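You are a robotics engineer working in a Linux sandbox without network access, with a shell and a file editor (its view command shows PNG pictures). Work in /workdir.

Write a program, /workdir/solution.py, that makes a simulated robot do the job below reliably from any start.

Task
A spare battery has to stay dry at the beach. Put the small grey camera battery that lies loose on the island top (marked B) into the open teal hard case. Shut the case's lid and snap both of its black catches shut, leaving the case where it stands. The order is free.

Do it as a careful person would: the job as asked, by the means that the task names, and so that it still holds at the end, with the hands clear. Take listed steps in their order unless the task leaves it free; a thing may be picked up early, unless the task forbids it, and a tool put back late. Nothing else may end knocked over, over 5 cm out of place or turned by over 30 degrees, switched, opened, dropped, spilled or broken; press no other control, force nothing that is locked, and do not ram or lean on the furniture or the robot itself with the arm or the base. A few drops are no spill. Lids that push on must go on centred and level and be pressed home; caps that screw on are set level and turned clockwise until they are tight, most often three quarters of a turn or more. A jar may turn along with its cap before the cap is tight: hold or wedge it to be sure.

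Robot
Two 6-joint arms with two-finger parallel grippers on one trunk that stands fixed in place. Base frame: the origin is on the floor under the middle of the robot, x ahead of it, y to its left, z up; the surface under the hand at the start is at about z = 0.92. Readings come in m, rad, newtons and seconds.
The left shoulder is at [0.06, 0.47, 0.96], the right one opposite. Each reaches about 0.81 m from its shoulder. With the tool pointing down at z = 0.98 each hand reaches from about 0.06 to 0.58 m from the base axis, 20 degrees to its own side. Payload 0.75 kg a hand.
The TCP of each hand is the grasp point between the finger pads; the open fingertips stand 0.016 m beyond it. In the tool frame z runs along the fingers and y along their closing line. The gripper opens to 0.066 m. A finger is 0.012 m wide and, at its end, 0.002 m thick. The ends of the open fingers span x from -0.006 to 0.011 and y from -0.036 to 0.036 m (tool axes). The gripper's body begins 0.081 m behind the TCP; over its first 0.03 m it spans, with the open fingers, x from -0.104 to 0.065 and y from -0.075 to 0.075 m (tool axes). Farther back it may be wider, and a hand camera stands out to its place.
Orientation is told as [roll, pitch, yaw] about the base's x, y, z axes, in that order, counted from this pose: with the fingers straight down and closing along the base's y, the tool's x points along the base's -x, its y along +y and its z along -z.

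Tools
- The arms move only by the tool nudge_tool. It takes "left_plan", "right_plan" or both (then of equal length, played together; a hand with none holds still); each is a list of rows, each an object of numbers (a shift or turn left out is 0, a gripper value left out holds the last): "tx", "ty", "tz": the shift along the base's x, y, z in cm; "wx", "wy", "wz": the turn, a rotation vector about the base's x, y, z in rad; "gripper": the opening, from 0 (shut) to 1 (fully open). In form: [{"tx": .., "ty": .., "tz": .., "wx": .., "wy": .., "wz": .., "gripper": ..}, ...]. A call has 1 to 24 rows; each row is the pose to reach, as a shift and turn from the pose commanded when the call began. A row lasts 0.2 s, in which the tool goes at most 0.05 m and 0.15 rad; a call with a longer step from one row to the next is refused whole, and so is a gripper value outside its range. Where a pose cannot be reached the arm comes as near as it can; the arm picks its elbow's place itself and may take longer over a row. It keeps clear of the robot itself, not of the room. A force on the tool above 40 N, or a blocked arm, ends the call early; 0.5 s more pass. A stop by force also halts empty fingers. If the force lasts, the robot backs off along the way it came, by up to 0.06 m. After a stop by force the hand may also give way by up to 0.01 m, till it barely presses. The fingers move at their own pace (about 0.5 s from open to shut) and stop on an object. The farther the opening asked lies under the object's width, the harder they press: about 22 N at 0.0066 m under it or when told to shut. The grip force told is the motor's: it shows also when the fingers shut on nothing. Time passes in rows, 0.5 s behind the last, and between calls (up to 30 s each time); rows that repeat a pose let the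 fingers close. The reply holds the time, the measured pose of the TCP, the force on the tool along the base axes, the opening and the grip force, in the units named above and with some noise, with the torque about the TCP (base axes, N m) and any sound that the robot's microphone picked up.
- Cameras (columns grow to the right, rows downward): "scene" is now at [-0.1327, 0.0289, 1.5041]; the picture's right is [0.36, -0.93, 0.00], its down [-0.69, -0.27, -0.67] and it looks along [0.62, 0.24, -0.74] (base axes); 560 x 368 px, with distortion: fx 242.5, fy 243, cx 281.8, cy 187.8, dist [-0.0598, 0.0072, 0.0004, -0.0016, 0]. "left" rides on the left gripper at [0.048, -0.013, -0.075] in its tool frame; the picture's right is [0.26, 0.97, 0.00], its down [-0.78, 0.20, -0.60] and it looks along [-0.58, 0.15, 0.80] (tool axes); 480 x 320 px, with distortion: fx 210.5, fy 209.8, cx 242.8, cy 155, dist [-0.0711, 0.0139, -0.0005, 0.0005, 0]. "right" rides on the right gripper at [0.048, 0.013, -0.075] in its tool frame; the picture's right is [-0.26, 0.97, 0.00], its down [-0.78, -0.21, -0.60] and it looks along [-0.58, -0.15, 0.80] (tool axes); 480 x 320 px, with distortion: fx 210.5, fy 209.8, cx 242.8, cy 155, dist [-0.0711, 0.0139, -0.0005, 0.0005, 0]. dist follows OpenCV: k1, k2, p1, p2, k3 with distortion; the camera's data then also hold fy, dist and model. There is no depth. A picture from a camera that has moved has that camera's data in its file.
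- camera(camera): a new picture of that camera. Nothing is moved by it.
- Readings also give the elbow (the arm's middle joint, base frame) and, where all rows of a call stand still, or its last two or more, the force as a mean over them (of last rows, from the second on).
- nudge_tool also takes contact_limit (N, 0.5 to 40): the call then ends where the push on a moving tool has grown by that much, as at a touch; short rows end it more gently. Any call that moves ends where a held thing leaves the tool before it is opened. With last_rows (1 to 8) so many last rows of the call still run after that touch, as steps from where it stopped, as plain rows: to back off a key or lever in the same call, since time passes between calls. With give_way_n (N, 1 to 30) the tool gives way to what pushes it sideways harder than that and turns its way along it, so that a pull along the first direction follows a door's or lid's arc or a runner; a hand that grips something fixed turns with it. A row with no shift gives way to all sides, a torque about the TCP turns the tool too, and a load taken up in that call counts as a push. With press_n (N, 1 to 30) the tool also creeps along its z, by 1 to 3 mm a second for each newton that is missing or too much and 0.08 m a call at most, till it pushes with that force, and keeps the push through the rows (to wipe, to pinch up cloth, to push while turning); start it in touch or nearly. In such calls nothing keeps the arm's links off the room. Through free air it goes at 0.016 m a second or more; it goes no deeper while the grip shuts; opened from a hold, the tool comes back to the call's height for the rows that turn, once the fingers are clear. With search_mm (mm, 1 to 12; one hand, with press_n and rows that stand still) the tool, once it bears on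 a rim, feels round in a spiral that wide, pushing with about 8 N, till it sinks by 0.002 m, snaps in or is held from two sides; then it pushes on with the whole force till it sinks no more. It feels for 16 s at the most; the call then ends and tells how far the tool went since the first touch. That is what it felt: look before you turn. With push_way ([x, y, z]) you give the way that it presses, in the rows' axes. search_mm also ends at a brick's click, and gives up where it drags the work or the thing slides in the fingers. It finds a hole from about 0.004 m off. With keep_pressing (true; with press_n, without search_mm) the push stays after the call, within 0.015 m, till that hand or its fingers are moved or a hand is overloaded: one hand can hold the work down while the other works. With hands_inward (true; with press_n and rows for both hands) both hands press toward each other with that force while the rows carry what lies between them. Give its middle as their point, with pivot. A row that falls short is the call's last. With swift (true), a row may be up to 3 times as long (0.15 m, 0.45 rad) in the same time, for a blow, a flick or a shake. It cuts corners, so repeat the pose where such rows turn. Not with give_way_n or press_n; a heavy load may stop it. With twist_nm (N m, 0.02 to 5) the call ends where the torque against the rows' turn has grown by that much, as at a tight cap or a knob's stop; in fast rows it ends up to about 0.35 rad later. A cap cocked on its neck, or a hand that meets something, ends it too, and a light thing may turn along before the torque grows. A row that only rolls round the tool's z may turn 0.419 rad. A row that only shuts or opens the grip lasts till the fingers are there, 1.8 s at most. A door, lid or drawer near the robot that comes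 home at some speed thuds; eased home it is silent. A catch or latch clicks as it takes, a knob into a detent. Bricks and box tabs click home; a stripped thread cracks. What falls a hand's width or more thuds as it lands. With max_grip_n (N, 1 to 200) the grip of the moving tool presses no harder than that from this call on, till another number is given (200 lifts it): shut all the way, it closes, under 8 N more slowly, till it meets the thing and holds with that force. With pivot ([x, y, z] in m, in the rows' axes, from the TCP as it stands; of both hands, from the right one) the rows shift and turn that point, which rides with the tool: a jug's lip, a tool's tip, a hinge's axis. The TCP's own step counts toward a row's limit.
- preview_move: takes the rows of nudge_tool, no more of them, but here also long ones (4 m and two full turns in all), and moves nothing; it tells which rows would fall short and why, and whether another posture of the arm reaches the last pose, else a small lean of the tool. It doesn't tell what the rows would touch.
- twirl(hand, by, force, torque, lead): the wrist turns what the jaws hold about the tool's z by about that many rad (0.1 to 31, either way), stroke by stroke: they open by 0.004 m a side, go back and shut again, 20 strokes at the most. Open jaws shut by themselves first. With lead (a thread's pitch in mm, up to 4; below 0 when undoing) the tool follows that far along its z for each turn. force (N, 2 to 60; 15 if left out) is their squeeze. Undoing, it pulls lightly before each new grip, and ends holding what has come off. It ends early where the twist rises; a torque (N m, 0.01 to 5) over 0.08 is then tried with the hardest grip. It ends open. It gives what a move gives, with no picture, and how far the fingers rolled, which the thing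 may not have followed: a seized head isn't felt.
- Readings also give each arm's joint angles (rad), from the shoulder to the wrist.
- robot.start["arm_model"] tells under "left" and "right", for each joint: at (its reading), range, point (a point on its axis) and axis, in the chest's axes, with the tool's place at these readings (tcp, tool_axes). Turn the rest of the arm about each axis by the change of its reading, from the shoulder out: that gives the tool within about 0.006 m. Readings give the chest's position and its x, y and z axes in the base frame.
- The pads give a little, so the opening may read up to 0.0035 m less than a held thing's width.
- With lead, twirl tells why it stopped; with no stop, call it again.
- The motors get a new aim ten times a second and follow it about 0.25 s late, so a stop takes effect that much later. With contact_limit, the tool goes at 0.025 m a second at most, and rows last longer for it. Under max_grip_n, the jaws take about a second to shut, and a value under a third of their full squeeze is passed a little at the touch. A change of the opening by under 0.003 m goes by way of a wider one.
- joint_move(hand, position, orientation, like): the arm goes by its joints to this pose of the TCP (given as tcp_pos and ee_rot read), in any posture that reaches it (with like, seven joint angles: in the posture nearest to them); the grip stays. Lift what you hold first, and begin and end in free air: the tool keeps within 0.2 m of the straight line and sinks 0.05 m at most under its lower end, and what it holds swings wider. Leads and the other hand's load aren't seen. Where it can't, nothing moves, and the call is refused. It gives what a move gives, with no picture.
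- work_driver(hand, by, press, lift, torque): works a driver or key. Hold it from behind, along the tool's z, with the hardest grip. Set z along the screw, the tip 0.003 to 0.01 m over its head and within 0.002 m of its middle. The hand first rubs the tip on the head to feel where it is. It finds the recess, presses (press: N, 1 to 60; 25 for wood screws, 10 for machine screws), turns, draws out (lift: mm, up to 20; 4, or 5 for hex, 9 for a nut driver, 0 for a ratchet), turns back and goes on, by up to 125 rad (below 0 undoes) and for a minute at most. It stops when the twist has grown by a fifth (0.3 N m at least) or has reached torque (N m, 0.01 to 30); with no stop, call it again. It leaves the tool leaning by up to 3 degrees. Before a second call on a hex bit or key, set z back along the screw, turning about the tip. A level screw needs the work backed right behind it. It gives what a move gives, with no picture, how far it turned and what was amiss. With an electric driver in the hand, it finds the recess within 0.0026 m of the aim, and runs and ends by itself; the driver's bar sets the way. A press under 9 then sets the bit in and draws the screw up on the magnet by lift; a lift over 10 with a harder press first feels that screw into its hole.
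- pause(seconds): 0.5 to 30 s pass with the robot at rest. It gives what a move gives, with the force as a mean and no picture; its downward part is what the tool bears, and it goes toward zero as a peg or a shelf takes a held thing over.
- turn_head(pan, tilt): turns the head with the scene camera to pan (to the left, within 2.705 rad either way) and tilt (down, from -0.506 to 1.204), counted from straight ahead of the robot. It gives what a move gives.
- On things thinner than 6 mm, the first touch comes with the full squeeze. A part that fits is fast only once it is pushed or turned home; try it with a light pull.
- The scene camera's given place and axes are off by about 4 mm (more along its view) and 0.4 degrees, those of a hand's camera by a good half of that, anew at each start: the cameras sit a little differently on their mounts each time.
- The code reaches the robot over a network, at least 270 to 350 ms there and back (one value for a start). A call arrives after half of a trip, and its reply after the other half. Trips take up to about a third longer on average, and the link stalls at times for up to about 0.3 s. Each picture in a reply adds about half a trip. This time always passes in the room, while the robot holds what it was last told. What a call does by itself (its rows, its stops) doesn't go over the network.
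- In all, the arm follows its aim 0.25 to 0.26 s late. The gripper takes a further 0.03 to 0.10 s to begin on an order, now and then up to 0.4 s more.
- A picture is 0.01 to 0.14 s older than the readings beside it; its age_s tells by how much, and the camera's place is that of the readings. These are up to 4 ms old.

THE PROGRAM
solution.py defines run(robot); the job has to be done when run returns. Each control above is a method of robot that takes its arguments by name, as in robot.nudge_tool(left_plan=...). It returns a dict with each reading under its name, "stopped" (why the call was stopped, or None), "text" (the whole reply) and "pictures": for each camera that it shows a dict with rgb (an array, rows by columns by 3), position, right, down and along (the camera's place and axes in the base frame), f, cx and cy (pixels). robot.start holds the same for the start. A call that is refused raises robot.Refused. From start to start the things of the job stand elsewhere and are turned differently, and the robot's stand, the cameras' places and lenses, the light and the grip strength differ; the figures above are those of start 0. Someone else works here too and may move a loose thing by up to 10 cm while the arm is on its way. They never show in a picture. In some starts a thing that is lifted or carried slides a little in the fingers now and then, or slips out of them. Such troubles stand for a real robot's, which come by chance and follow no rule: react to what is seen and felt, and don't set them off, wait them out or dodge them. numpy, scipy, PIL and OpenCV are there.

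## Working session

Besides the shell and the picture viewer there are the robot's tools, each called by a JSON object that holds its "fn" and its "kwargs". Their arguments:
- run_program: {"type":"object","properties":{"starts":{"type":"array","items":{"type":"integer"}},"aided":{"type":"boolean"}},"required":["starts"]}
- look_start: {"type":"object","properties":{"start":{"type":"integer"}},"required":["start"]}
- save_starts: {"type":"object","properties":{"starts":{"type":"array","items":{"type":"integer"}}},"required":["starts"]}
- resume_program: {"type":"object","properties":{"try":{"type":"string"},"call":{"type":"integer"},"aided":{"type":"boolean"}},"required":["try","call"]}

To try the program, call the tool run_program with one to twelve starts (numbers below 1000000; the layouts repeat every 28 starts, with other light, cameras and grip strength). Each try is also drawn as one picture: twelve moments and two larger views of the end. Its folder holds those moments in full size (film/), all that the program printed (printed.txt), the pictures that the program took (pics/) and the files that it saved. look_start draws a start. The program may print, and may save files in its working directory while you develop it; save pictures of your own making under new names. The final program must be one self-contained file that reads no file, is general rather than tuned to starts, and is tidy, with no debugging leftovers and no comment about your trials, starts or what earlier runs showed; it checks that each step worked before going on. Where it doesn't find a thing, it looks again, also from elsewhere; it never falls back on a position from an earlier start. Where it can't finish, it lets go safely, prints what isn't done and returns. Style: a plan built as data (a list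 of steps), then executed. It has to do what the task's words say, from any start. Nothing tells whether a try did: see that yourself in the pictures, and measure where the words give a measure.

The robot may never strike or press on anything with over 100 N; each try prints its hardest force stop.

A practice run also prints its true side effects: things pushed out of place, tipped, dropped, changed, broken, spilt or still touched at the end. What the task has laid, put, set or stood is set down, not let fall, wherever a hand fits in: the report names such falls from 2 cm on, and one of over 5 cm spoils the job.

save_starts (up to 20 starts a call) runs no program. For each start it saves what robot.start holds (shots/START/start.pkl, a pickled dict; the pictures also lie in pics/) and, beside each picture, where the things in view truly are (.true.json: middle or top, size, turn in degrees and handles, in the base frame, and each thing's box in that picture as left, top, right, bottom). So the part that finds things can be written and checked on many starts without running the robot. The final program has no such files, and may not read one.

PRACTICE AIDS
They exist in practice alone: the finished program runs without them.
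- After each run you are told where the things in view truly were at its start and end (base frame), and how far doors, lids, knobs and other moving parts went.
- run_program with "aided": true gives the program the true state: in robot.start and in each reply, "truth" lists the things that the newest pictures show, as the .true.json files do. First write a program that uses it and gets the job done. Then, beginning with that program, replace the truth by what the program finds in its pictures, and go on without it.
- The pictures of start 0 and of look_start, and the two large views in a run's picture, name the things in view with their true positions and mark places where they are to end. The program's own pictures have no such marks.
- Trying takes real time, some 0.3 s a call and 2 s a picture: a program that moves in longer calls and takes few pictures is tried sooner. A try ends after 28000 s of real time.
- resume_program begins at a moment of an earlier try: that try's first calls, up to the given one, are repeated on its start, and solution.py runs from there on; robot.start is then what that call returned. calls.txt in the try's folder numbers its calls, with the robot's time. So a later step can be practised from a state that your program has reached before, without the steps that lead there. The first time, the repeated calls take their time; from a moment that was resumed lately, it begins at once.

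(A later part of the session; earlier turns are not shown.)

```bash
cd /workdir; ls; wc -l dev/src/*.py dev/debug.py; cat dev/src/a_geometry.py dev/src/b_models.py
```

```text
__pycache__
dev
pics
runs
shots
solution.py
start0
  144 dev/src/a_geometry.py
  135 dev/src/b_models.py
  383 dev/src/c_vision.py
  281 dev/src/d_planning.py
  142 dev/src/e_arm.py
  346 dev/src/f_job.py
   79 dev/debug.py
 1510 total
"""Put the spare camera battery into the hard case, shut the lid and snap both catches.

The case and the battery are found by fitting models of them to the pictures. Each move is
chosen from many hand poses by reach and clearance, aimed with the hand's own camera, and
checked afterwards. Poses are 4 x 4 matrices in the base frame; units are m, rad and N.
"""
from copy import deepcopy
from dataclasses import dataclass
from functools import cache
from itertools import product
from math import pi, radians

import cv2
import numpy as np
from scipy import ndimage
from scipy.optimize import minimize
from scipy.spatial import ConvexHull
from scipy.spatial.transform import Rotation

X, Y, Z = 0, 1, 2
TABLE = 0.92


class Setback(Exception):
    """A step did not go as planned; the message says how."""


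# ---------------------------------------------------------------------------- geometry

def shift(x=0.0, y=0.0, z=0.0):
    """Pose of a plain shift; arrays give a stack of poses."""
    offset = np.stack(np.broadcast_arrays(x, y, z), axis=-1)
    pose = np.tile(np.eye(4), offset.shape[:-1] + (1, 1))
    pose[..., :3, 3] = offset
    return pose


def spin(axis, angle):
    """Pose of a turn about one axis; an array gives a stack of poses."""
    pose = np.tile(np.eye(4), np.shape(angle) + (1, 1))
    i, j = (axis + 1) % 3, (axis + 2) % 3
    pose[..., i, i] = pose[..., j, j] = np.cos(angle)
    pose[..., j, i] = np.sin(angle)
    pose[..., i, j] = -np.sin(angle)
    return pose


def pose_of(rotation, position):
    pose = np.eye(4)
    pose[:3, :3], pose[:3, 3] = rotation, position
    return pose


def apply(pose, points):
    """Points (n, 3) carried by a pose or by each of a stack of poses."""
    return np.asarray(points) @ np.swapaxes(pose[..., :3, :3], -1, -2) + pose[..., None, :3, 3]


def difference(start, end):
    """Shift and rotation vector from one pose to another, along the base's axes."""
    turn = Rotation.from_matrix(end[..., :3, :3] @ np.swapaxes(start[..., :3, :3], -1, -2))
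    return end[..., :3, 3] - start[..., :3, 3], turn.as_rotvec()


def apart(start, end):
    return np.linalg.norm(end[:3, 3] - start[:3, 3])


def unit(vectors):
    return vectors / (np.linalg.norm(vectors, axis=-1, keepdims=True) + 1e-12)


def grid(*values):
    """Every combination of the given values, as one array for each argument."""
    return np.array(list(product(*values)), dtype=float).T


def degrees_from(first, last, step):
    return np.radians(np.arange(first, last + 1e-6, step))


inverse = np.linalg.inv
FINGERS_DOWN = spin(Y, pi)


def leaning(heading, lean, roll=0.0):
    """Tool axes with the fingers leaning toward a heading, then rolled about themselves."""
    return spin(Z, heading) @ spin(Y, -lean) @ FINGERS_DOWN @ spin(Z, roll)


def ring(x0, x1, y0, y1, z, radius=0.0, inset=0.0):
    """Corners of a level rectangle, rounded if a radius is given."""
    middles = [(x1 - radius, y1 - radius), (x0 + radius, y1 - radius),
               (x0 + radius, y0 + radius), (x1 - radius, y0 + radius)]
    arc = np.linspace(0, pi / 2, 4 if radius else 1)
    return np.array([(x + (radius - inset) * np.cos(a), y + (radius - inset) * np.sin(a), z)
                     for k, (x, y) in enumerate(middles) for a in arc + k * pi / 2])


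def block(x0, x1, y0, y1, z0, z1):
    return [ring(x0, x1, y0, y1, z0), ring(x0, x1, y0, y1, z1)]


def edge_dots(rings, spacing):
    """Dots along the edges of a solid made of stacked rings, and the edges' directions."""
    edges = [pair for r in rings for pair in zip(r, np.roll(r, -1, axis=0))]
    edges += [pair for low, high in zip(rings, rings[1:]) for pair in zip(low, high)]
    dots, ways = [], []
    for a, b in edges:
        count = max(1, round(np.linalg.norm(b - a) / spacing))
        dots += [a + (b - a) * (k + 0.5) / count for k in range(count)]
        ways += [unit(b - a)] * count
    return np.array(dots), np.array(ways)


def skin(rings, spacing):
    """Corners and edge dots of a solid: the points that stand for it in clearance checks."""
    return np.vstack(rings + [edge_dots(rings, spacing)[0]])


class Piece:
    """A convex solid of one colour that rides on one link of a thing."""

    def __init__(self, link, colour, rings):
        self.link, self.colour, self.corners = link, colour, np.vstack(rings)
        self.faces = np.unique(ConvexHull(self.corners).equations.round(7), axis=0)
        self.dots, self.ways = edge_dots(rings, 0.003)

    def first_hit(self, origin, rays):
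        """How far each ray goes until it enters the piece; infinite where it misses."""
        slope = rays @ self.faces[:, :3].T + 1e-12
        reach = -(self.faces[:, :3] @ origin + self.faces[:, 3]) / slope
        enter = np.where(slope < 0, reach, 0.0).max(axis=1)
        leave = np.where(slope > 0, reach, np.inf).min(axis=1)
        return np.where(enter < leave, enter, np.inf)


def box_distance(points, pose, bounds):
    """Distance from points to a box (x0, x1, y0, y1, z0, z1) at a pose; below 0 inside."""
    local = (points - pose[:3, 3]) @ pose[:3, :3]
    beyond = np.maximum(np.array(bounds[::2]) - local, local - np.array(bounds[1::2]))
    return np.linalg.norm(np.maximum(beyond, 0), axis=-1) + np.minimum(beyond.max(axis=-1), 0)


# ---------------------------------------------------------------------------- the things
# The case's own frame stands on the table under the tray's middle, with x toward the catches.

NOTHING, TEAL, BLACK = 0, 1, 2
TRAY, LID = 0, 1
CATCHES = (2, 3)
CATCH_Y = {2: -0.055, 3: 0.055}
HINGE = shift(-0.068, 0, 0.05)
CATCH_PIVOT = shift(0.0705, 0, 0.028)
LID_LENGTH, LID_THICKNESS, LID_TOP = 0.132, 0.015, 0.065
TRAY_FLOOR = 0.004
CATCH_LENGTH, CATCH_BACK = 0.046, 0.007
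OPEN_LID, OPEN_CATCH = radians(100), radians(80)

CASE_PIECES = [
    Piece(TRAY, TEAL, [ring(-0.0646, 0.0646, -0.0996, 0.0996, z, 0.012, inset)
                       for z, inset in ((0, 0.003), (0.003, 0), (0.049, 0))]),
    Piece(LID, TEAL, [ring(0.003, LID_LENGTH, -0.0996, 0.0996, z, 0.005, inset)
                      for z, inset in ((0.002, 0), (0.012, 0), (0.0142, 0.002))]),
    Piece(LID, BLACK, block(0.0084, 0.1255, -0.094, 0.094, 0.0014, 0.004)),
    Piece(LID, TEAL, block(0.13, 0.147, -0.018, 0.018, 0.005, 0.010))]
for _link, _y in CATCH_Y.items():
    CASE_PIECES += [
        Piece(LID, TEAL, block(0.13, 0.139, _y - 0.013, _y + 0.013, 0.001, 0.007)),
        Piece(TRAY, TEAL, block(0.06, 0.075, _y - 0.020, _y - 0.015, 0.022, 0.034)),
        Piece(TRAY, TEAL, block(0.06, 0.075, _y + 0.015, _y + 0.020, 0.022, 0.034)),
        Piece(_link, BLACK, block(0.003, 0.0065, -0.014, 0.014, -0.003, 0.0335)),
        Piece(_link, BLACK, block(-0.0045, 0.0065, -0.014, 0.014, 0.0302, 0.0335)),
        Piece(_link, BLACK, block(0.0035, 0.0065, -0.010, 0.010, 0.0335, CATCH_LENGTH))]

CASE_BOXES = {
    TRAY: [(-0.067, -0.060, -0.1, 0.1, 0, 0.05), (0.060, 0.065, -0.1, 0.1, 0, 0.05),
           (-0.065, 0.065, -0.1, -0.095, 0, 0.05), (-0.065, 0.065, 0.095, 0.1, 0, 0.05)],
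    LID: [(0, LID_LENGTH, -0.1, 0.1, 0, LID_THICKNESS), (0.13, 0.139, -0.068, 0.068, 0, 0.007),
          (0.13, 0.147, -0.018, 0.018, 0.005, 0.010)],
    **{link: [(-0.004, CATCH_BACK, -0.014, 0.014, -0.003, CATCH_LENGTH)] for link in CATCHES}}

TABLE_BOX = (shift(z=TABLE), (-2, 2, -2, 2, -1, 0))
BATTERY_SIZE = np.array([0.052, 0.036, 0.018])
BATTERY_POINTS = skin(block(*np.outer(BATTERY_SIZE, [-0.5, 0.5]).ravel()), 0.018)


@dataclass
class Case:
    """Where the case stands (x, y, heading) and the angles of its lid and two catches."""
    values: np.ndarray

    @property
    def pose(self):
        return shift(*self.values[:2], TABLE) @ spin(Z, self.values[2])

    def angle(self, link):
        return self.values[2 + link]

    def with_angle(self, link, angle):
        values = self.values.copy()
        values[2 + link] = angle
        return Case(values)

    def links(self):
        tray = self.pose
        return [tray, tray @ HINGE @ spin(Y, -self.angle(LID))] + [
            tray @ shift(y=CATCH_Y[link]) @ CATCH_PIVOT @ spin(Y, self.angle(link))
            for link in CATCHES]

    def boxes(self, without=()):
        return [(pose, bounds) for link, pose in enumerate(self.links())
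                if link not in without for bounds in CASE_BOXES[link]]


# ---------------------------------------------------------------------------- the robot's body

UPPER_ARM, FOREARM, WRIST_TO_TCP, ELBOW_BEND = 0.3059, 0.3, 0.1997, 0.196
JOINT_LOW = np.array([-2.0, -1.7, 0.47, -2.95, 0.15, -2.95])
JOINT_HIGH = np.array([2.0, 1.15, 2.9, 2.95, 2.15, 2.95])
FULL_OPENING = 0.066
TIP = np.array([0.0037, 0.0, 0.0157])


def tool_pose(shoulder, joints):
    """The tool's pose at these joint angles (waist to wrist roll, counted as on the right arm)."""
    waist, upper, elbow, twist, wrist, roll = np.moveaxis(joints, -1, 0)
    return (shift(*shoulder) @ spin(Z, waist) @ spin(Y, upper + ELBOW_BEND) @ shift(z=UPPER_ARM)
            @ spin(Y, elbow - ELBOW_BEND) @ shift(z=FOREARM) @ spin(Z, twist) @ spin(Y, wrist)
            @ spin(Z, roll) @ shift(z=WRIST_TO_TCP))


def joint_angles(shoulder, pose):
    """The elbow-up joint angles for a tool pose; out of reach, those of the stretched arm."""
    to_wrist = pose[..., :3, 3] - WRIST_TO_TCP * pose[..., :3, 2] - shoulder
    x, y, z = np.moveaxis(to_wrist, -1, 0)
    cosine = (x * x + y * y + z * z - UPPER_ARM ** 2 - FOREARM ** 2) / (2 * UPPER_ARM * FOREARM)
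    bend, waist = np.arccos(np.clip(cosine, -1, 1)), np.arctan2(y, x)
    upper = np.arctan2(np.hypot(x, y), z) - np.arctan2(FOREARM * np.sin(bend),
                                                       UPPER_ARM + FOREARM * np.cos(bend))
    rest = spin(Y, -upper - bend) @ spin(Z, -waist) @ pose
    return np.stack([waist, upper - ELBOW_BEND, bend + ELBOW_BEND,
                     np.arctan2(rest[..., 1, 2], rest[..., 0, 2]),
                     np.arccos(np.clip(rest[..., 2, 2], -1, 1)),
                     np.arctan2(rest[..., 2, 1], -rest[..., 2, 0])], axis=-1)


def arm_balls(shoulder, joints):
    """Middles of the balls, ARM_RADIUS wide, that stand for the upper arm and the forearm."""
    waist, upper, elbow = np.moveaxis(joints, -1, 0)[:3]
    root = shift(*shoulder) @ spin(Z, waist) @ spin(Y, upper + ELBOW_BEND)
    bent = root @ shift(z=UPPER_ARM) @ spin(Y, elbow - ELBOW_BEND)
    return np.concatenate([apply(root, np.outer([0.2, 0.25], [0, 0, 1])),
                           apply(bent, np.outer(np.linspace(0, FOREARM, 11), [0, 0, 1]))], axis=-2)


ARM_RADIUS = 0.035


def finger_rings(opening, side):
    """Cross sections of one finger in the tool frame, from its tip to its root."""
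    sections = ((0.0157, -0.0013, 0.0088, 0, 0.0015), (-0.06, -0.0245, 0.026, 0.005, 0.032),
                (-0.081, -0.022, 0.022, 0.003, 0.03))
    return [ring(x0, x1, side * (opening / 2 + y0), side * (opening / 2 + y1), z)
            for z, x0, x1, y0, y1 in sections]


def finger_points(opening):
    return np.vstack([skin(finger_rings(opening, side), 0.012) for side in (1, -1)])


def palm_points(camera):
    """Rail, motor, wrist link, the mount on the tool's -x side, and the hand camera."""
    blocks = (block(-0.023, 0.023, -0.075, 0.075, -0.111, -0.081),
              block(-0.04, 0.022, -0.035, 0.035, -0.2, -0.111),
              [ring(-0.112, -0.06, -0.025, 0.025, -0.104), ring(-0.1, -0.04, -0.025, 0.025, -0.15)])
    housing = apply(camera, skin(block(-0.011, 0.011, -0.011, 0.011, -0.022, 0), 0.02))
    return np.vstack([skin(rings, 0.025) for rings in blocks] + [housing])
```

```bash
cd /workdir; cat dev/src/c_vision.py
```

```text
# ---------------------------------------------------------------------------- pictures

class Picture:
    """A camera's picture, freed of distortion, with the pose that the camera was said to have."""

    def __init__(self, data):
        height, width = data["rgb"].shape[:2]
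        lens = np.array([[data["f"], 0, data["cx"]], [0, data.get("fy", data["f"]), data["cy"]],
                         [0, 0, 1]])
        self.f, self.middle = 0.96 * data["f"], np.array([data["cx"], data["cy"]])
        pinhole = np.array([[self.f, 0, data["cx"]], [0, self.f, data["cy"]], [0, 0, 1]])
        maps = cv2.initUndistortRectifyMap(lens, np.array(data.get("dist", np.zeros(5)), float),
                                           None, pinhole, (width, height), cv2.CV_32FC1)
        self.rgb = cv2.remap(np.ascontiguousarray(data["rgb"]), *maps, cv2.INTER_CUBIC,
                             borderMode=cv2.BORDER_REPLICATE).astype(np.float32)
        self.clear = ((maps[0] > 1) & (maps[0] < width - 2)
                      & (maps[1] > 1) & (maps[1] < height - 2))
        axes = np.array([data["right"], data["down"], data["along"]]).T
        self.pose = pose_of(Rotation.from_matrix(axes).as_matrix(), data["position"])

        red, green, blue = np.moveaxis(self.rgb, -1, 0)
        self.grey = (red + green + blue) / 3
        total = 3 * self.grey + 30
        self.cyan = np.minimum(green, blue) - red
        self.cool = (blue - red) / total
        self.blue = np.minimum(blue - green, blue - red) / total
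        self.teal = (self.cyan / total > 0.03) & (self.blue < 0.02 + 0.3 * self.cyan / total)

    def project(self, points, pose=None):
        """Pixels of points, as seen from the camera's pose or from the given ones."""
        local = apply(inverse(self.pose if pose is None else pose), points)
        return self.middle + self.f * local[..., :2] / np.maximum(local[..., 2:], 1e-3)

    def rays(self, pixels):
        local = np.c_[(np.atleast_2d(pixels) - self.middle) / self.f, np.ones(np.size(pixels) // 2)]
        return local @ self.pose[:3, :3].T

    def on_level(self, pixels, height):
        """Where the rays through pixels meet a level plane."""
        rays = self.rays(pixels)
        reach = (height - self.pose[2, 3]) / np.minimum(rays[:, 2:], -1e-3)
        return self.pose[:3, 3] + reach * rays

    def shape_of(self, points):
        """Mask of the convex solid with these corners."""
        mask = np.zeros(self.grey.shape, np.uint8)
        corners = np.clip(self.project(points), -4000, 4000)
        cv2.fillConvexPoly(mask, cv2.convexHull(np.round(corners * 8).astype(np.int32)), 1, shift=3)
        return mask > 0

    def hide(self, points, pixels=3):
        """Leave out what lies behind the convex solid with these corners."""
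        self.clear &= ~ndimage.binary_dilation(self.shape_of(points), iterations=pixels)

    def shows(self, pixels):
        return sample(self.clear.astype(np.float32), pixels, "constant") > 0.99


def sample(image, pixels, mode="nearest"):
    return ndimage.map_coordinates(image, [pixels[..., 1], pixels[..., 0]], order=1, mode=mode)


def find_edges(image, pixels, normals, reach):
    """The steepest fall of the image along each normal: its offset in pixels, and its size."""
    steps = np.arange(-reach - 1, reach + 1.01, 0.5)
    profile = sample(image, pixels[:, None] + steps[:, None] * normals[:, None])
    fall = profile[:, :-4] - profile[:, 4:]
    peak = (fall * (1 - 0.4 * np.abs(steps[2:-2]) / reach)).argmax(axis=1)
    inner = np.clip(peak, 1, fall.shape[1] - 2)
    before, top, after = (fall[np.arange(len(fall)), inner + k] for k in (-1, 0, 1))
    fine = np.clip(0.25 * (before - after) / np.minimum(before - 2 * top + after, -1e-6), -.5, .5)
    return steps[inner + 2] + fine, np.where(peak == inner, top, 0.0)


def solve(misfit, values, prior, spread, noise):
    """Values that make the misfits small without straying from a prior, and their covariance."""
    errors, change, weight_of_prior = misfit(values), np.zeros(len(values)), inverse(spread)
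    slopes = np.stack([(misfit(values + step) - errors) / 1e-5
                       for step in 1e-5 * np.eye(len(values))], axis=1)
    for _ in range(8):
        weights = min(1.0, 40 / len(errors)) / (noise ** 2 + (errors + slopes @ change) ** 2)
        covariance = inverse(weight_of_prior + slopes.T @ (weights[:, None] * slopes))
        change = -covariance @ (slopes.T @ (weights * errors) + weight_of_prior @ (values - prior))
    return values + change, covariance


def moved(values):
    """Pose of a small shift (first three values) and turn (last three)."""
    return pose_of(Rotation.from_rotvec(values[3:]).as_matrix(), values[:3])


def camera_on_hand(pictures, nominal):
    """Where a hand camera really sits, from the edges of the open fingers in its pictures."""
    along = np.linspace(0.1, 0.9, 12)[:, None]
    dots, ways, inward = [], [], []
    for side in (1, -1):
        chain = np.array([(-0.0153, 0.0033, -0.03), (-0.0013, 0, 0.0157), (0.0088, 0, 0.0157),
                          (0.0088, 0.001, 0.0157), (0.0185, 0.0192, -0.03)])
        chain = (chain + [0, FULL_OPENING / 2, 0]) * [1, side, 1]
        for a, b in zip(chain[[0, 1, 3]], chain[[1, 2, 4]]):
            dots.append(a + along * (b - a))
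            ways.append(np.tile(unit(b - a), (len(along), 1)))
            inward.append(np.tile(chain.mean(axis=0), (len(along), 1)))
    dots, ways, inward = np.vstack(dots), np.vstack(ways), np.vstack(inward)
    lens, dark = pictures[0], -np.mean([np.log(p.grey + 10) for p in pictures], axis=0)
    values, spread = np.zeros(6), np.diag(np.r_[0.002, 0.002, 0.003, 0.002, 0.002, 0.003] ** 2)
    for reach in (16, 10, 6, 4, 3, 2):
        camera = nominal @ moved(values)
        pixels = lens.project(dots, camera)
        normals = unit(lens.project(dots + 1e-4 * ways, camera) - pixels)[:, ::-1] * [1, -1]
        normals *= np.sign(np.sum(normals * (pixels - lens.project(inward, camera)), 1))[:, None]
        offset, fall = find_edges(dark, pixels, normals, reach)
        seen, found = fall > 0.1, pixels + offset[:, None] * normals
        if seen.mean() < 0.5:
            return nominal
        values, _ = solve(lambda v: np.sum((lens.project(dots, nominal @ moved(v)) - found)
                                           * normals, axis=1)[seen],
                          values, np.zeros(6), spread, reach / 6)
    return nominal @ moved(values)


# ---------------------------------------------------------------------------- seeing the case

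DOT_LINK = np.concatenate([[piece.link] * len(piece.dots) for piece in CASE_PIECES])
DOTS = np.vstack([piece.dots for piece in CASE_PIECES])
DOT_WAYS = np.vstack([piece.ways for piece in CASE_PIECES])


def case_dots(case, which, nudge=0.0):
    links = np.array(case.links())[DOT_LINK[which]]
    local = DOTS[which] + nudge * DOT_WAYS[which]
    return np.einsum("nij,nj->ni", links[:, :3, :3], local) + links[:, :3, 3]


def cast(case, eye, rays):
    """Colour and distance of what each ray meets first on the case."""
    links = case.links()
    reach = np.array([piece.first_hit(apply(inverse(links[piece.link]), [eye])[0],
                                      rays @ links[piece.link][:3, :3]) for piece in CASE_PIECES])
    colours = np.array([piece.colour for piece in CASE_PIECES])[reach.argmin(axis=0)]
    return np.where(np.isfinite(reach.min(axis=0)), colours, NOTHING), reach.min(axis=0)


class Outline:
    """The dots of the case's model at which a picture should change colour."""

    def __init__(self, picture, case, links=(TRAY, LID) + CATCHES):
        which, eye = np.flatnonzero(np.isin(DOT_LINK, links)), picture.pose[:3, 3]
        which = which[picture.shows(picture.project(case_dots(case, which)))]
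        dots, ahead = case_dots(case, which), case_dots(case, which, 1e-4)
        distance, rays = np.linalg.norm(dots - eye, axis=1), unit(dots - eye)
        across = unit(np.cross(rays, ahead - dots))
        sides = [cast(case, eye, rays + across * pixels / picture.f)
                 for pixels in (0.02, -0.02, 1.5, -1.5)]
        (one, reach_one), (other, reach_other), (far_one, _), (far_other, _) = sides
        keep = ((one != other) & (one == far_one) & (other == far_other)
                & (np.abs(np.minimum(reach_one, reach_other) - distance) < 0.0015))
        self.is_teal = ((one == TEAL) | (other == TEAL))[keep]
        outward = np.where(other[keep] == np.where(self.is_teal, TEAL, BLACK), 1, -1)
        self.picture, self.which, self.pixels = picture, which[keep], picture.project(dots[keep])
        normals = unit(picture.project(ahead[keep]) - self.pixels)[:, ::-1] * [1, -1]
        sideways = picture.project((dots + 1e-4 * across)[keep]) - self.pixels
        self.normals = normals * (outward * np.sign(np.sum(normals * sideways, axis=1)))[:, None]

    def match(self, reach):
        """How far off the picture's edges lie from the dots, and at which dots there is one."""
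        teal = find_edges(self.picture.cyan, self.pixels, self.normals, reach)
        black = find_edges(-self.picture.grey, self.pixels, self.normals, reach)
        found = np.where(self.is_teal, teal[1] > 4, black[1] > 8)
        return np.where(self.is_teal, teal[0], black[0]), found

    def agreement(self):
        offset, found = self.match(3)
        return found & (np.abs(offset) < 1.3)


def teal_shape(picture, case):
    """Mask of where the case should look teal."""
    tray, lid = case.links()[:2]
    mask = picture.shape_of(apply(lid, CASE_PIECES[1].corners))
    if apply(inverse(lid), [picture.pose[:3, 3]])[0, Z] < 0:
        mask &= ~picture.shape_of(apply(lid, CASE_PIECES[2].corners))
    return (mask | picture.shape_of(apply(tray, CASE_PIECES[0].corners))) & picture.clear


def overlap(mask, other):
    return np.count_nonzero(mask & other) / max(1, np.count_nonzero(mask | other))


def teal_patch(picture):
    """The largest patch of teal that lies over the part of the table within reach."""
    labels, count = ndimage.label(ndimage.binary_dilation(picture.teal, iterations=3))
    best = np.zeros_like(picture.teal)
    for label in 1 + np.argsort(-np.bincount(labels.ravel(), minlength=count + 1)[1:])[:6]:
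        patch = picture.teal & picture.clear & (labels == label)
        if patch.sum() > max(150, best.sum()):
            x, y, _ = picture.on_level(np.argwhere(patch).mean(axis=0)[::-1], TABLE + 0.05)[0]
            if 0.1 < x < 0.95 and abs(y) < 0.65:
                best = patch
    return best


def rough_cases(picture, headings, lid_angles, catch_angles):
    """Stands of the case, best first, at which its model covers the picture's teal patch."""
    patch = teal_patch(picture)
    if not patch.any():
        return []
    middle = picture.on_level(np.argwhere(patch).mean(axis=0)[::-1], TABLE + 0.05)[0, :2]
    scored = []
    for heading, lid in product(headings, lid_angles):
        case = Case(np.r_[middle, heading, lid, catch_angles])
        for _ in range(2):
            drawn = cv2.moments(teal_shape(picture, case).astype(np.uint8), True)
            pixel = np.array([drawn["m10"], drawn["m01"]]) / max(drawn["m00"], 1)
            case.values[:2] += middle - picture.on_level(pixel, TABLE + 0.05)[0, :2]
        scored.append((overlap(teal_shape(picture, case), patch), case))
    return [case for _, case in sorted(scored, key=lambda pair: -pair[0])]


def teal_offset(picture, case, reach):
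    """The shift in pixels that lays the case's model best on the picture's teal."""
    seen = np.where(picture.clear, picture.teal - 0.5, 0).astype(np.float32)
    drawn = teal_shape(picture, case).astype(np.float32)
    score = cv2.matchTemplate(np.pad(seen, reach), drawn, cv2.TM_CCORR)
    rows, columns = np.indices(score.shape) - reach
    score -= 0.05 * drawn.sum() * (rows ** 2 + columns ** 2) / reach ** 2
    return np.array(cv2.minMaxLoc(score)[3], float) - reach


def fit_case(picture, prior, spread, reaches):
    """Fit the case's six values, and the later ones that place the camera, to a picture.

    Returns the share of the outline that the picture bears out, the values and their covariance.
    """
    values, covariance = prior, spread
    for count, reach in enumerate(reaches):
        picture.pose = picture.pose_at(values)
        case = Case(values[:6])
        outline = Outline(picture, case)
        offset, found = outline.match(reach)
        if count == 0:
            offset, found = outline.normals @ teal_offset(picture, case, reach), outline.is_teal
        elif reach > 3:
            found &= outline.is_teal
        if found.sum() < 25:
            return 0.0, prior, spread
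        which, normals = outline.which[found], outline.normals[found]
        edges = outline.pixels[found] + offset[found, None] * normals

        def misfit(v):
            pixels = picture.project(case_dots(Case(v[:6]), which), picture.pose_at(v))
            return np.sum((pixels - edges) * normals, axis=1)

        values, covariance = solve(misfit, values, prior, spread, max(0.4, reach / 6))
    picture.pose = picture.pose_at(values)
    outline = Outline(picture, Case(values[:6]))
    return outline.agreement()[outline.is_teal].mean(), values, covariance


def catch_angle(picture, case, link):
    """The angle at which a catch best covers what looks like it; None if it does not show."""
    angles = degrees_from(0, 80, 2.5)
    cases = [case.with_angle(link, angle) for angle in angles]
    swept = np.vstack([apply(one.links()[link], DOTS[DOT_LINK == link]) for one in cases[::4]])
    pixels = np.argwhere(picture.shape_of(swept) & picture.clear)
    if len(pixels) < 100:
        return None
    rows, columns = pixels[::len(pixels) // 1500 + 1].T
    eye, rays = picture.pose[:3, 3], picture.rays(np.c_[columns, rows])
    colours = np.array([cast(one, eye, rays)[0] for one in cases])
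    grey, teal = picture.grey[rows, columns], picture.teal[rows, columns]
    before_teal = (colours == TEAL).any(axis=0)
    table = np.percentile(grey, 80) if before_teal.all() else np.percentile(grey[~before_teal], 80)
    evidence = np.where(teal, -1, np.where(before_teal, 1, np.clip(2 - 4 * grey / table, -1, 1) / 2))
    scores = (colours == BLACK) @ evidence
    best = scores.argmax()
    return angles[best] if scores[best] > 0.15 * np.sum(colours[best] == BLACK) + 5 else None


# ---------------------------------------------------------------------------- seeing the battery

@cache
def label_pattern(blur):
    """Points on and around the battery's top, with how blue and how bright each should look."""
    y, x = np.mgrid[-28:28.1:0.5, -36:36.1:0.5]

    def patch(x0, x1, y0, y1):
        return 1.0 * ((x >= x0) & (x <= x1) & (y >= y0) & (y <= y1))

    letter = patch(-25, -17.5, -4, 5)
    cool = 0.3 * patch(-25, 25, -17, 17) + 0.7 * patch(-25, -16, -17, 17) - 0.5 * letter
    bright = (letter + 0.6 * patch(-13, 19, 8, 12.5) + 0.35 * patch(-13, 22, -0.5, 2.3)
              + 0.35 * patch(-13, 20, -9.5, -6.7))
    step = max(2, int(1.5e3 * blur))
    cool, bright = (ndimage.gaussian_filter(image, 2e3 * blur)[::step, ::step].ravel()
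                    for image in (cool, bright))
    points = 1e-3 * np.stack([x, y, 0 * x], axis=-1)[::step, ::step].reshape(-1, 3)
    return points, cool, bright


def likeness(seen, pattern, trend):
    """Correlation of sampled values with a pattern, after a smooth trend is taken from both."""
    basis = np.linalg.qr(trend)[0]
    seen, pattern = (values - values @ basis @ basis.T for values in (seen, pattern))
    return unit(seen) @ unit(pattern)


def label_score(picture, spot):
    """A function that tells how well the picture shows the label at poses near a spot."""
    blur = max(0.0009, np.linalg.norm(spot - picture.pose[:3, 3]) / picture.f)
    points, cool, bright = label_pattern(round(blur, 4))
    face = (np.abs(points[:, X]) < 0.0235) & (np.abs(points[:, Y]) < 0.0155)
    plane = np.c_[np.ones(len(points)), points[:, :2]]

    def score(poses):
        pixels = picture.project(apply(poses, points))
        return (0.6 * likeness(sample(picture.cool, pixels), cool, plane[:, :1])
                + 0.4 * likeness(sample(picture.grey, pixels[..., face, :]), bright[face],
                                 plane[face]))
    return score


def find_label(picture, wanted, level, free_level):
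    """Pose of the battery's top face, by its label, and how well it matches (1 at best).

    Only places for which wanted(point) holds are tried. With free_level the face's height is
    taken from the label's size in the picture.
    """
    blue = ndimage.gaussian_filter(picture.blue, 1.0)
    peaks = ((blue == ndimage.maximum_filter(blue, 7)) & picture.clear
             & (blue > ndimage.uniform_filter(blue, 31) + 0.02))
    pixels = np.argwhere(peaks)[np.argsort(-blue[peaks])][:, ::-1]
    spots = [spot for spot in picture.on_level(pixels, level) if wanted(spot)]
    heading, aside = grid(degrees_from(0, 350, 10), np.linspace(-0.012, 0.012, 7))
    guesses, found = [], [(None, 0.0)]
    for spot in spots[:10 if free_level else 30]:
        score = label_score(picture, spot)
        poses = shift(*spot) @ spin(Z, heading) @ shift(0.0205, aside)
        scores = score(poses)
        guesses.append((scores.max(), poses[scores.argmax()], score))
    for _, guess, score in sorted(guesses, key=lambda guess: -guess[0])[:3]:
        ray = unit(guess[:3, 3] - picture.pose[:3, 3])

        def top(x, y, turn, depth=0.0):
            return shift(*(ray * depth / 3e2)) @ guess @ shift(x / 1e3, y / 1e3) @ spin(Z, turn / 30)

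        simplex = 2 * np.eye(4 + free_level, 3 + free_level, -1)
        result = minimize(lambda v: 0.002 * np.sum(v[3:] ** 2) - score(top(*v)), simplex[0],
                          method="Nelder-Mead",
                          options={"initial_simplex": simplex, "xatol": 0.05, "fatol": 1e-4})
        found.append((top(*result.x), -result.fun))
    return max(found, key=lambda pair: pair[1])


def shows_in_tray(picture, case):
    """Whether something of the battery's size that is not teal shows inside the tray."""
    mouth = picture.shape_of(apply(case.pose, ring(-0.055, 0.055, -0.09, 0.09, 0.05)))
    lid = case.links()[LID]
    if apply(inverse(lid), [picture.pose[:3, 3]])[0, Z] > 0:
        mouth &= ~picture.shape_of(apply(lid, CASE_PIECES[1].corners))
    labels = ndimage.label(ndimage.binary_opening(mouth & picture.clear & ~picture.teal))[0]
    largest = np.bincount(labels.ravel(), minlength=2)[1:].max()
    area = largest * (apart(picture.pose, case.pose) / picture.f) ** 2
    return 0.3 < area / (BATTERY_SIZE[X] * BATTERY_SIZE[Y]) < 3


def bare_spots(picture, battery):
    """Places on the table that look like the top round the battery, with room on all sides."""
    cell = 0.005
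    x, y = np.mgrid[0.15:0.8:cell, -0.45:0.45:cell]
    points = np.stack([x, y, np.full_like(x, TABLE)], axis=-1)
    pixels = picture.project(points.reshape(-1, 3)).reshape(x.shape + (2,))
    red, green, blue = (sample(picture.rgb[..., k], pixels) for k in range(3))
    total, distance = red + green + blue + 30, np.hypot(x - battery[X], y - battery[Y])
    bare = picture.shows(pixels)
    around = bare & (distance > 0.06) & (distance < 0.15)
    for look, tolerance in (((red - green) / total, 0.07), (np.log(total), 0.6)):
        bare = bare & (np.abs(look - np.median(look[around])) < tolerance)
    labels = ndimage.label(ndimage.binary_opening(bare | (distance < 0.06), iterations=2))[0]
    room = cell * ndimage.distance_transform_edt(labels == labels.flat[distance.argmin()])
    return points[::4, ::4][room[::4, ::4] > 0.04]
```

```bash
cd /workdir; cat dev/src/d_planning.py
```

```text
# ---------------------------------------------------------------------------- choosing moves

@dataclass
class Path:
    """Tool poses for one arm, in the frame of the thing they are meant for."""
    arm: object = None
    poses: np.ndarray = None
    opening: float = 0.0
    cost: float = np.inf


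def best_of(paths):
    return min([Path(), *paths], key=lambda path: path.cost)


def strain(joints):
    """Cost of postures along the last axis but one: a stretched arm, a joint at its limit."""
    room = np.minimum(joints - JOINT_LOW, JOINT_HIGH - joints).min(axis=(-1, -2))
    jump = np.abs(np.diff(joints, axis=-2)).max(axis=(-1, -2), initial=0)
    stretch = np.maximum(1.0 - joints[..., 2].min(axis=-1), 0) / 0.25
    cost = stretch ** 2 + 0.05 * np.abs(joints[..., 0, 3] + joints[..., 0, 5])
    return np.where((room > 0.1) & (jump < 0.8), cost, np.inf)


def gap(points, boxes):
    """Least distance between each set of points and any of the boxes."""
    return np.min([box_distance(points, *box).min(axis=-1) for box in boxes], axis=0)


def body_gap(arm, joints, boxes):
    """Clearance of the arm and of the hand behind its fingers from the boxes and the table."""
    palm = apply(tool_pose(arm.shoulder, joints), arm.palm)
    balls, boxes = arm_balls(arm.shoulder, joints), boxes + [TABLE_BOX]
    return np.minimum(gap(palm, boxes), gap(balls, boxes) - ARM_RADIUS)


def tightness(clearance, least, ample):
    """Cost of a clearance: nothing when ample, growing as it shrinks, endless under the least."""
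    cost = 3 * (np.maximum(ample - clearance, 0) / (ample - least)) ** 2
    return np.where(clearance < least, np.inf, cost)


def rate(arm, poses, costs, fingers, obstacles, only_best=True):
    """Add reach and clearance to the costs of candidate paths (candidates, stages, 4, 4).

    obstacles holds for each stage the boxes that the fingers and that the body must miss.
    With only_best, candidates that cannot be the best are left at an endless cost.
    """
    joints = joint_angles(arm.shoulder, poses)
    costs = costs + strain(joints)
    order, totals = np.argsort(costs)[:np.isfinite(costs).sum()], np.full(len(costs), np.inf)
    for start in range(0, len(order), 60):
        some = order[start:start + 60]
        if only_best and costs[some[0]] >= totals.min():
            break
        crowding = np.zeros(len(some))
        for stage, (for_fingers, for_body) in reversed(list(enumerate(obstacles))):
            crowding = np.maximum(crowding, tightness(
                body_gap(arm, joints[some, stage], for_body), 0.008, 0.035) + tightness(
                gap(apply(poses[some, stage], fingers), for_fingers), 0.003, 0.016))
            some, crowding = some[np.isfinite(crowding)], crowding[np.isfinite(crowding)]
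        totals[some] = costs[some] + crowding
    return totals


def choose(arm, frame, poses, costs, opening, obstacles, load=np.zeros((0, 3))):
    fingers = np.vstack([finger_points(opening), load])
    totals = rate(arm, frame @ poses, costs, fingers, obstacles)
    return Path(arm, poses[totals.argmin()], opening, totals.min())


def stages(*poses):
    return np.stack(poses, axis=-3)


def backed_off(poses, back, up=0.0):
    return shift(z=up) @ poses @ shift(z=-back)


def all_grasps():
    """Tool poses in the battery's frame that grip it, their costs and the widths gripped."""
    turn, lean = grid(np.radians([0, 20, 90, 160, 180, 200, 270, 340]), degrees_from(-50, 50, 10))
    lengthwise = np.abs(np.sin(turn)) > 0.9
    poses = leaning(turn, lean) @ shift(*-TIP) @ shift(z=0.006)
    costs = 1.5 * lengthwise + 2 * np.sin(2 * turn) ** 2 + np.where(lean > 0, 1.5, 1) * lean ** 2
    return poses, costs, np.where(lengthwise, BATTERY_SIZE[X], BATTERY_SIZE[Y])


GRASPS, GRASP_COSTS, GRASP_WIDTHS = all_grasps()


def pick_up(grasps):
    """Stages of a grasp: two looks at the battery on the way down, then the grip."""
    return stages(backed_off(grasps, 0.06, 0.05), backed_off(grasps, 0.015, 0.025), grasps)


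def rate_pick_ups(arm, case, batteries, which):
    """Costs of the given grasps (columns) on the battery in each of the given poses (rows)."""
    poses = (batteries[:, None, None] @ pick_up(GRASPS[which])).reshape(-1, 3, 4, 4)
    costs = rate(arm, poses, np.tile(GRASP_COSTS[which], len(batteries)),
                 finger_points(FULL_OPENING), [(case.boxes(), case.boxes())] * 3, only_best=False)
    return costs.reshape(len(batteries), -1)


def put_down(arm, case, grasp, frame, places, costs, height):
    """The best way to lower the gripped battery onto one of the places, from a height."""
    index, tilt = grid(range(len(places)), degrees_from(-30, 30, 15))
    hinge = GRASPS[grasp, :3, Y]
    tipped = np.tile(np.eye(4), (len(tilt), 1, 1))
    tipped[:, :3, :3] = Rotation.from_rotvec(np.outer(tilt, hinge)).as_matrix()
    lowest = apply(tipped, BATTERY_POINTS)[..., Z].min(axis=1)
    tools = places[index.astype(int)] @ shift(z=-lowest) @ tipped @ GRASPS[grasp]
    poses = stages(*(shift(z=part * height) @ tools for part in (1, 0.5, 0)))
    return choose(arm, frame, poses, costs[index.astype(int)] + 6 * tilt ** 2,
                  min(GRASP_WIDTHS[grasp] + 0.016, FULL_OPENING),
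                  [(case.boxes(), case.boxes())] * 3, apply(inverse(GRASPS[grasp]), BATTERY_POINTS))


def into_tray(arm, case, grasp):
    x, y, heading = grid([-0.02, 0, 0.02], np.arange(-0.06, 0.061, 0.03), degrees_from(0, 345, 15))
    places = shift(x, y, TRAY_FLOOR) @ spin(Z, heading)
    return put_down(arm, case, grasp, case.pose, places, 3 * np.hypot(x, y), 0.07)


def table_places(spots):
    index, heading = grid(range(len(spots)), degrees_from(0, 345, 15))
    return shift(*spots[index.astype(int)].T) @ spin(Z, heading)


def onto_table(arm, case, grasp, places, costs):
    return put_down(arm, case, grasp, np.eye(4), places, costs, 0.03)


def handover_costs(arm, case, places):
    """For each place on the table, what it costs this arm to bring the battery on from there."""
    which = np.flatnonzero(GRASPS[:, Y, Y] > 0.99)
    onward = [into_tray(arm, case, grasp).cost for grasp in which]
    batteries = places @ shift(z=BATTERY_SIZE[Z] / 2)
    costs = (rate_pick_ups(arm, case, batteries, which) + onward).min(axis=1).reshape(-1, 2, 12)
    return np.tile(costs.min(axis=1), 2).ravel()


def battery_trip(arms, case, battery, spots):
    """The best grasp and the way on from it: into the tray, or to where the other arm reaches.

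    Returns the grasp's number, the path that puts the battery down, and whether into the tray.
    """
    everything = np.arange(len(GRASPS))
    pick_costs = {arm: rate_pick_ups(arm, case, battery[None], everything)[0] for arm in arms}
    best, best_cost = (None, Path(), False), np.inf
    for to_tray, extra in ((True, 0), (False, 2.5)):
        for arm, other in (arms, arms[::-1]):
            costs = pick_costs[arm] + extra
            if costs.min() >= best_cost or not (to_tray or len(spots)):
                continue
            if not to_tray:
                places = table_places(spots)
                onward = (handover_costs(other, case, places)
                          + 3 * np.linalg.norm(places[:, :3, 3] - battery[:3, 3], axis=1))
            for grasp in np.argsort(costs)[:24]:
                if costs[grasp] >= best_cost:
                    break
                path = (into_tray(arm, case, grasp) if to_tray
                        else onto_table(arm, case, grasp, places, onward))
                if costs[grasp] + path.cost < best_cost:
                    best, best_cost = (grasp, path, to_tray), costs[grasp] + path.cost
    return best


def lid_sweep(arm, case, by_edge):
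    """Shut fingers carry the lid round its hinge until it drops.

    They push on its back or, by_edge, reach over from the front and draw it along by its top edge.
    """
    lid = case.angle(LID)
    last = max(lid - radians(50), radians(7))
    if by_edge:
        y, heading, lean, roll = grid([-0.085, 0.085], degrees_from(150, 210, 10),
                                      degrees_from(40, 70, 5), [0, pi])
        axes, costs = leaning(heading, lean, roll), 2 + lean ** 2
        upward = axes[:, :3, X] * np.sign(axes[:, Z, X, None])
        offset, radius = 0.022 * axes[:, :3, Z] + 0.005 * upward, LID_LENGTH
        angles = np.linspace(lid + radians(5), last, 6)
    else:
        y, heading, lean, roll = grid([-0.07, -0.035, 0, 0.035, 0.07], degrees_from(0, 345, 15),
                                      np.radians([0, 20, 35, 50, 65, 80]), degrees_from(0, 270, 90))
        axes, offset, radius = leaning(heading, lean, roll), np.zeros(3), 0.105
        against = np.maximum(-axes[:, :3, Z] @ [np.sin(lid), 0, -np.cos(lid)], 0)
        costs = 12 * against ** 2 + 0.5 * lean ** 2 + 5 * np.abs(y)
        angles = np.linspace(lid + radians(28), last, 6)
    hand = shift(y=y) @ shift(*offset.T) @ axes @ shift(*-TIP)
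    sweep = [HINGE @ shift(radius * np.cos(a), 0, radius * np.sin(a)) @ hand for a in angles]
    ready = shift(z=0.03 * by_edge) @ sweep[0]
    tray = case.boxes(without=[LID])
    obstacles = [(case.boxes(), case.boxes())] * 2 + [
        (tray, tray + [box for lower in np.arange(min(lid, angle), 0, -0.3)
                       for box in case.with_angle(LID, lower).boxes((TRAY,) + CATCHES)[::2]])
        for angle in angles]
    poses = stages(backed_off(ready, 0.05, 0.02), ready, *sweep)
    return choose(arm, case.pose, poses, costs, 0.0, obstacles)


def catch_lift(arm, case, link, opening):
    """The lower of the open fingers slides under a catch from its side, and rises past it."""
    side, slant, lean, roll = grid([1, -1], degrees_from(-22.5, 45, 7.5), degrees_from(35, 55, 5),
                                   [pi / 2, -pi / 2])
    axes = leaning(side * (pi / 2 + slant), lean, roll)
    lower_tip = TIP + np.outer(np.sign(-axes[:, Z, Y]), [0, opening / 2, 0])
    under = (shift(0.104 - 0.004 * np.sin(slant), CATCH_Y[link] + 0.002 * side, 0.008)
             @ axes @ shift(*-lower_tip.T))
    poses = stages(backed_off(under, 0.07, 0.03), backed_off(under, 0.04), under,
                   shift(z=0.03) @ under, shift(z=0.06) @ under)
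    camera_faces_case = axes[:, X, X] > 0
    costs = 3 * (lean - radians(55)) ** 2 + slant ** 2 + 1.0 * ~camera_faces_case
    obstacles = [(case.boxes(), case.boxes())] * 2 + [(case.boxes([link]), case.boxes())] * 3
    return choose(arm, case.pose, poses, costs, opening, obstacles)


PINCH_WIDTHS = np.arange(FULL_OPENING, 0.02, -0.005)


def pinching(pose, width):
    """The tool's pose at a narrower opening, with the finger on the lid still in its place."""
    outward = np.sign(pose[..., X, Y])
    return pose @ shift(y=outward * (width - FULL_OPENING) / 2)


def catch_pinch(arm, case, link):
    """One fingertip stands on the lid while the other presses the raised catch home."""
    slant, dip, lean, roll = grid(degrees_from(-25, 25, 12.5), np.radians([16, 22, 30]),
                                  degrees_from(-45, 45, 7.5), [pi / 2, -pi / 2])
    axes = spin(Z, slant) @ spin(Y, dip) @ spin(X, lean)
    y = CATCH_Y[link] - apply(axes, [[0.04, 0, 0.012]])[:, 0, Y]
    standing = (shift(0.048, y, LID_TOP + 0.005 * np.abs(np.sin(lean))) @ axes
                @ shift(x=FULL_OPENING / 2) @ FINGERS_DOWN @ spin(Z, roll) @ shift(*-TIP))
    poses = stages(backed_off(standing, 0.05, 0.04), backed_off(standing, 0.0, 0.02), standing)
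    camera_below = np.maximum(-standing[:, Z, X], 0)
    costs = 6 * slant ** 2 + 3 * lean ** 2 + 10 * (dip - radians(19)) ** 2 + camera_below
    others = [box for other in CATCHES if other != link
              for box in case.boxes(without=(TRAY, LID, link))]
    return choose(arm, case.pose, poses, costs, FULL_OPENING, [(others, case.boxes())] * 3)


def route(arm, goal, boxes, fingers, loaded):
    """Joint angles that lead to a goal clear of the boxes; low over the table when loaded."""
    ends = np.array([arm.joints, goal])
    tools = tool_pose(arm.shoulder, ends)
    outward = unit((tools[:, :3, 3] - arm.shoulder) * [1, 1, 0])
    first, second, height = grid([0, 0.08, 0.16, 0.26], [0, 0.08, 0.16, 0.26],
                                 [0, 0.06, 0.09, 0.13, 0.18, 0.24, 0.3])
    corners = [np.tile(ends[0], (len(height), 1))]
    for tool, way, inward in zip(tools, outward, (first, second)):
        rise = np.maximum(TABLE + height - tool[Z, 3], 0)
        corners.append(joint_angles(
            arm.shoulder, shift(-inward * way[X], -inward * way[Y], rise) @ tool))
    corners = np.stack(corners + [np.tile(goal, (len(height), 1))], axis=1)
    corners[:, 1:3] = np.clip(corners[:, 1:3], JOINT_LOW + 0.05, JOINT_HIGH - 0.05)
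    joints = np.concatenate([np.linspace(corners[:, leg], corners[:, leg + 1], count, axis=1)[:, 1:]
                             for leg, count in enumerate((6, 15, 6))], axis=1)
    places = tool_pose(arm.shoulder, joints)[..., :3, 3]
    costs = (3 * np.linalg.norm(np.diff(places, axis=1), axis=-1).sum(axis=1)
             + 10 * loaded * (places[..., Z].max(axis=1) - TABLE))

    def clearance(postures):
        tips = apply(tool_pose(arm.shoulder, postures), fingers)
        table = tips[..., Z].min(axis=-1) - TABLE + 0.015
        return np.minimum(np.minimum(gap(tips, boxes), table), body_gap(arm, postures, boxes))

    least = min(clearance(ends).min() - 0.003, 0.015)
    best, best_cost = None, np.inf
    for index in np.argsort(costs):
        if costs[index] >= best_cost:
            break
        cost = costs[index] + 2 * tightness(clearance(joints[index]), least, 0.045).mean()
        if cost < best_cost:
            best, best_cost = corners[index, 1:], cost
    if best is None:
        raise Setback("there is no clear way for the arm")
    return best
```

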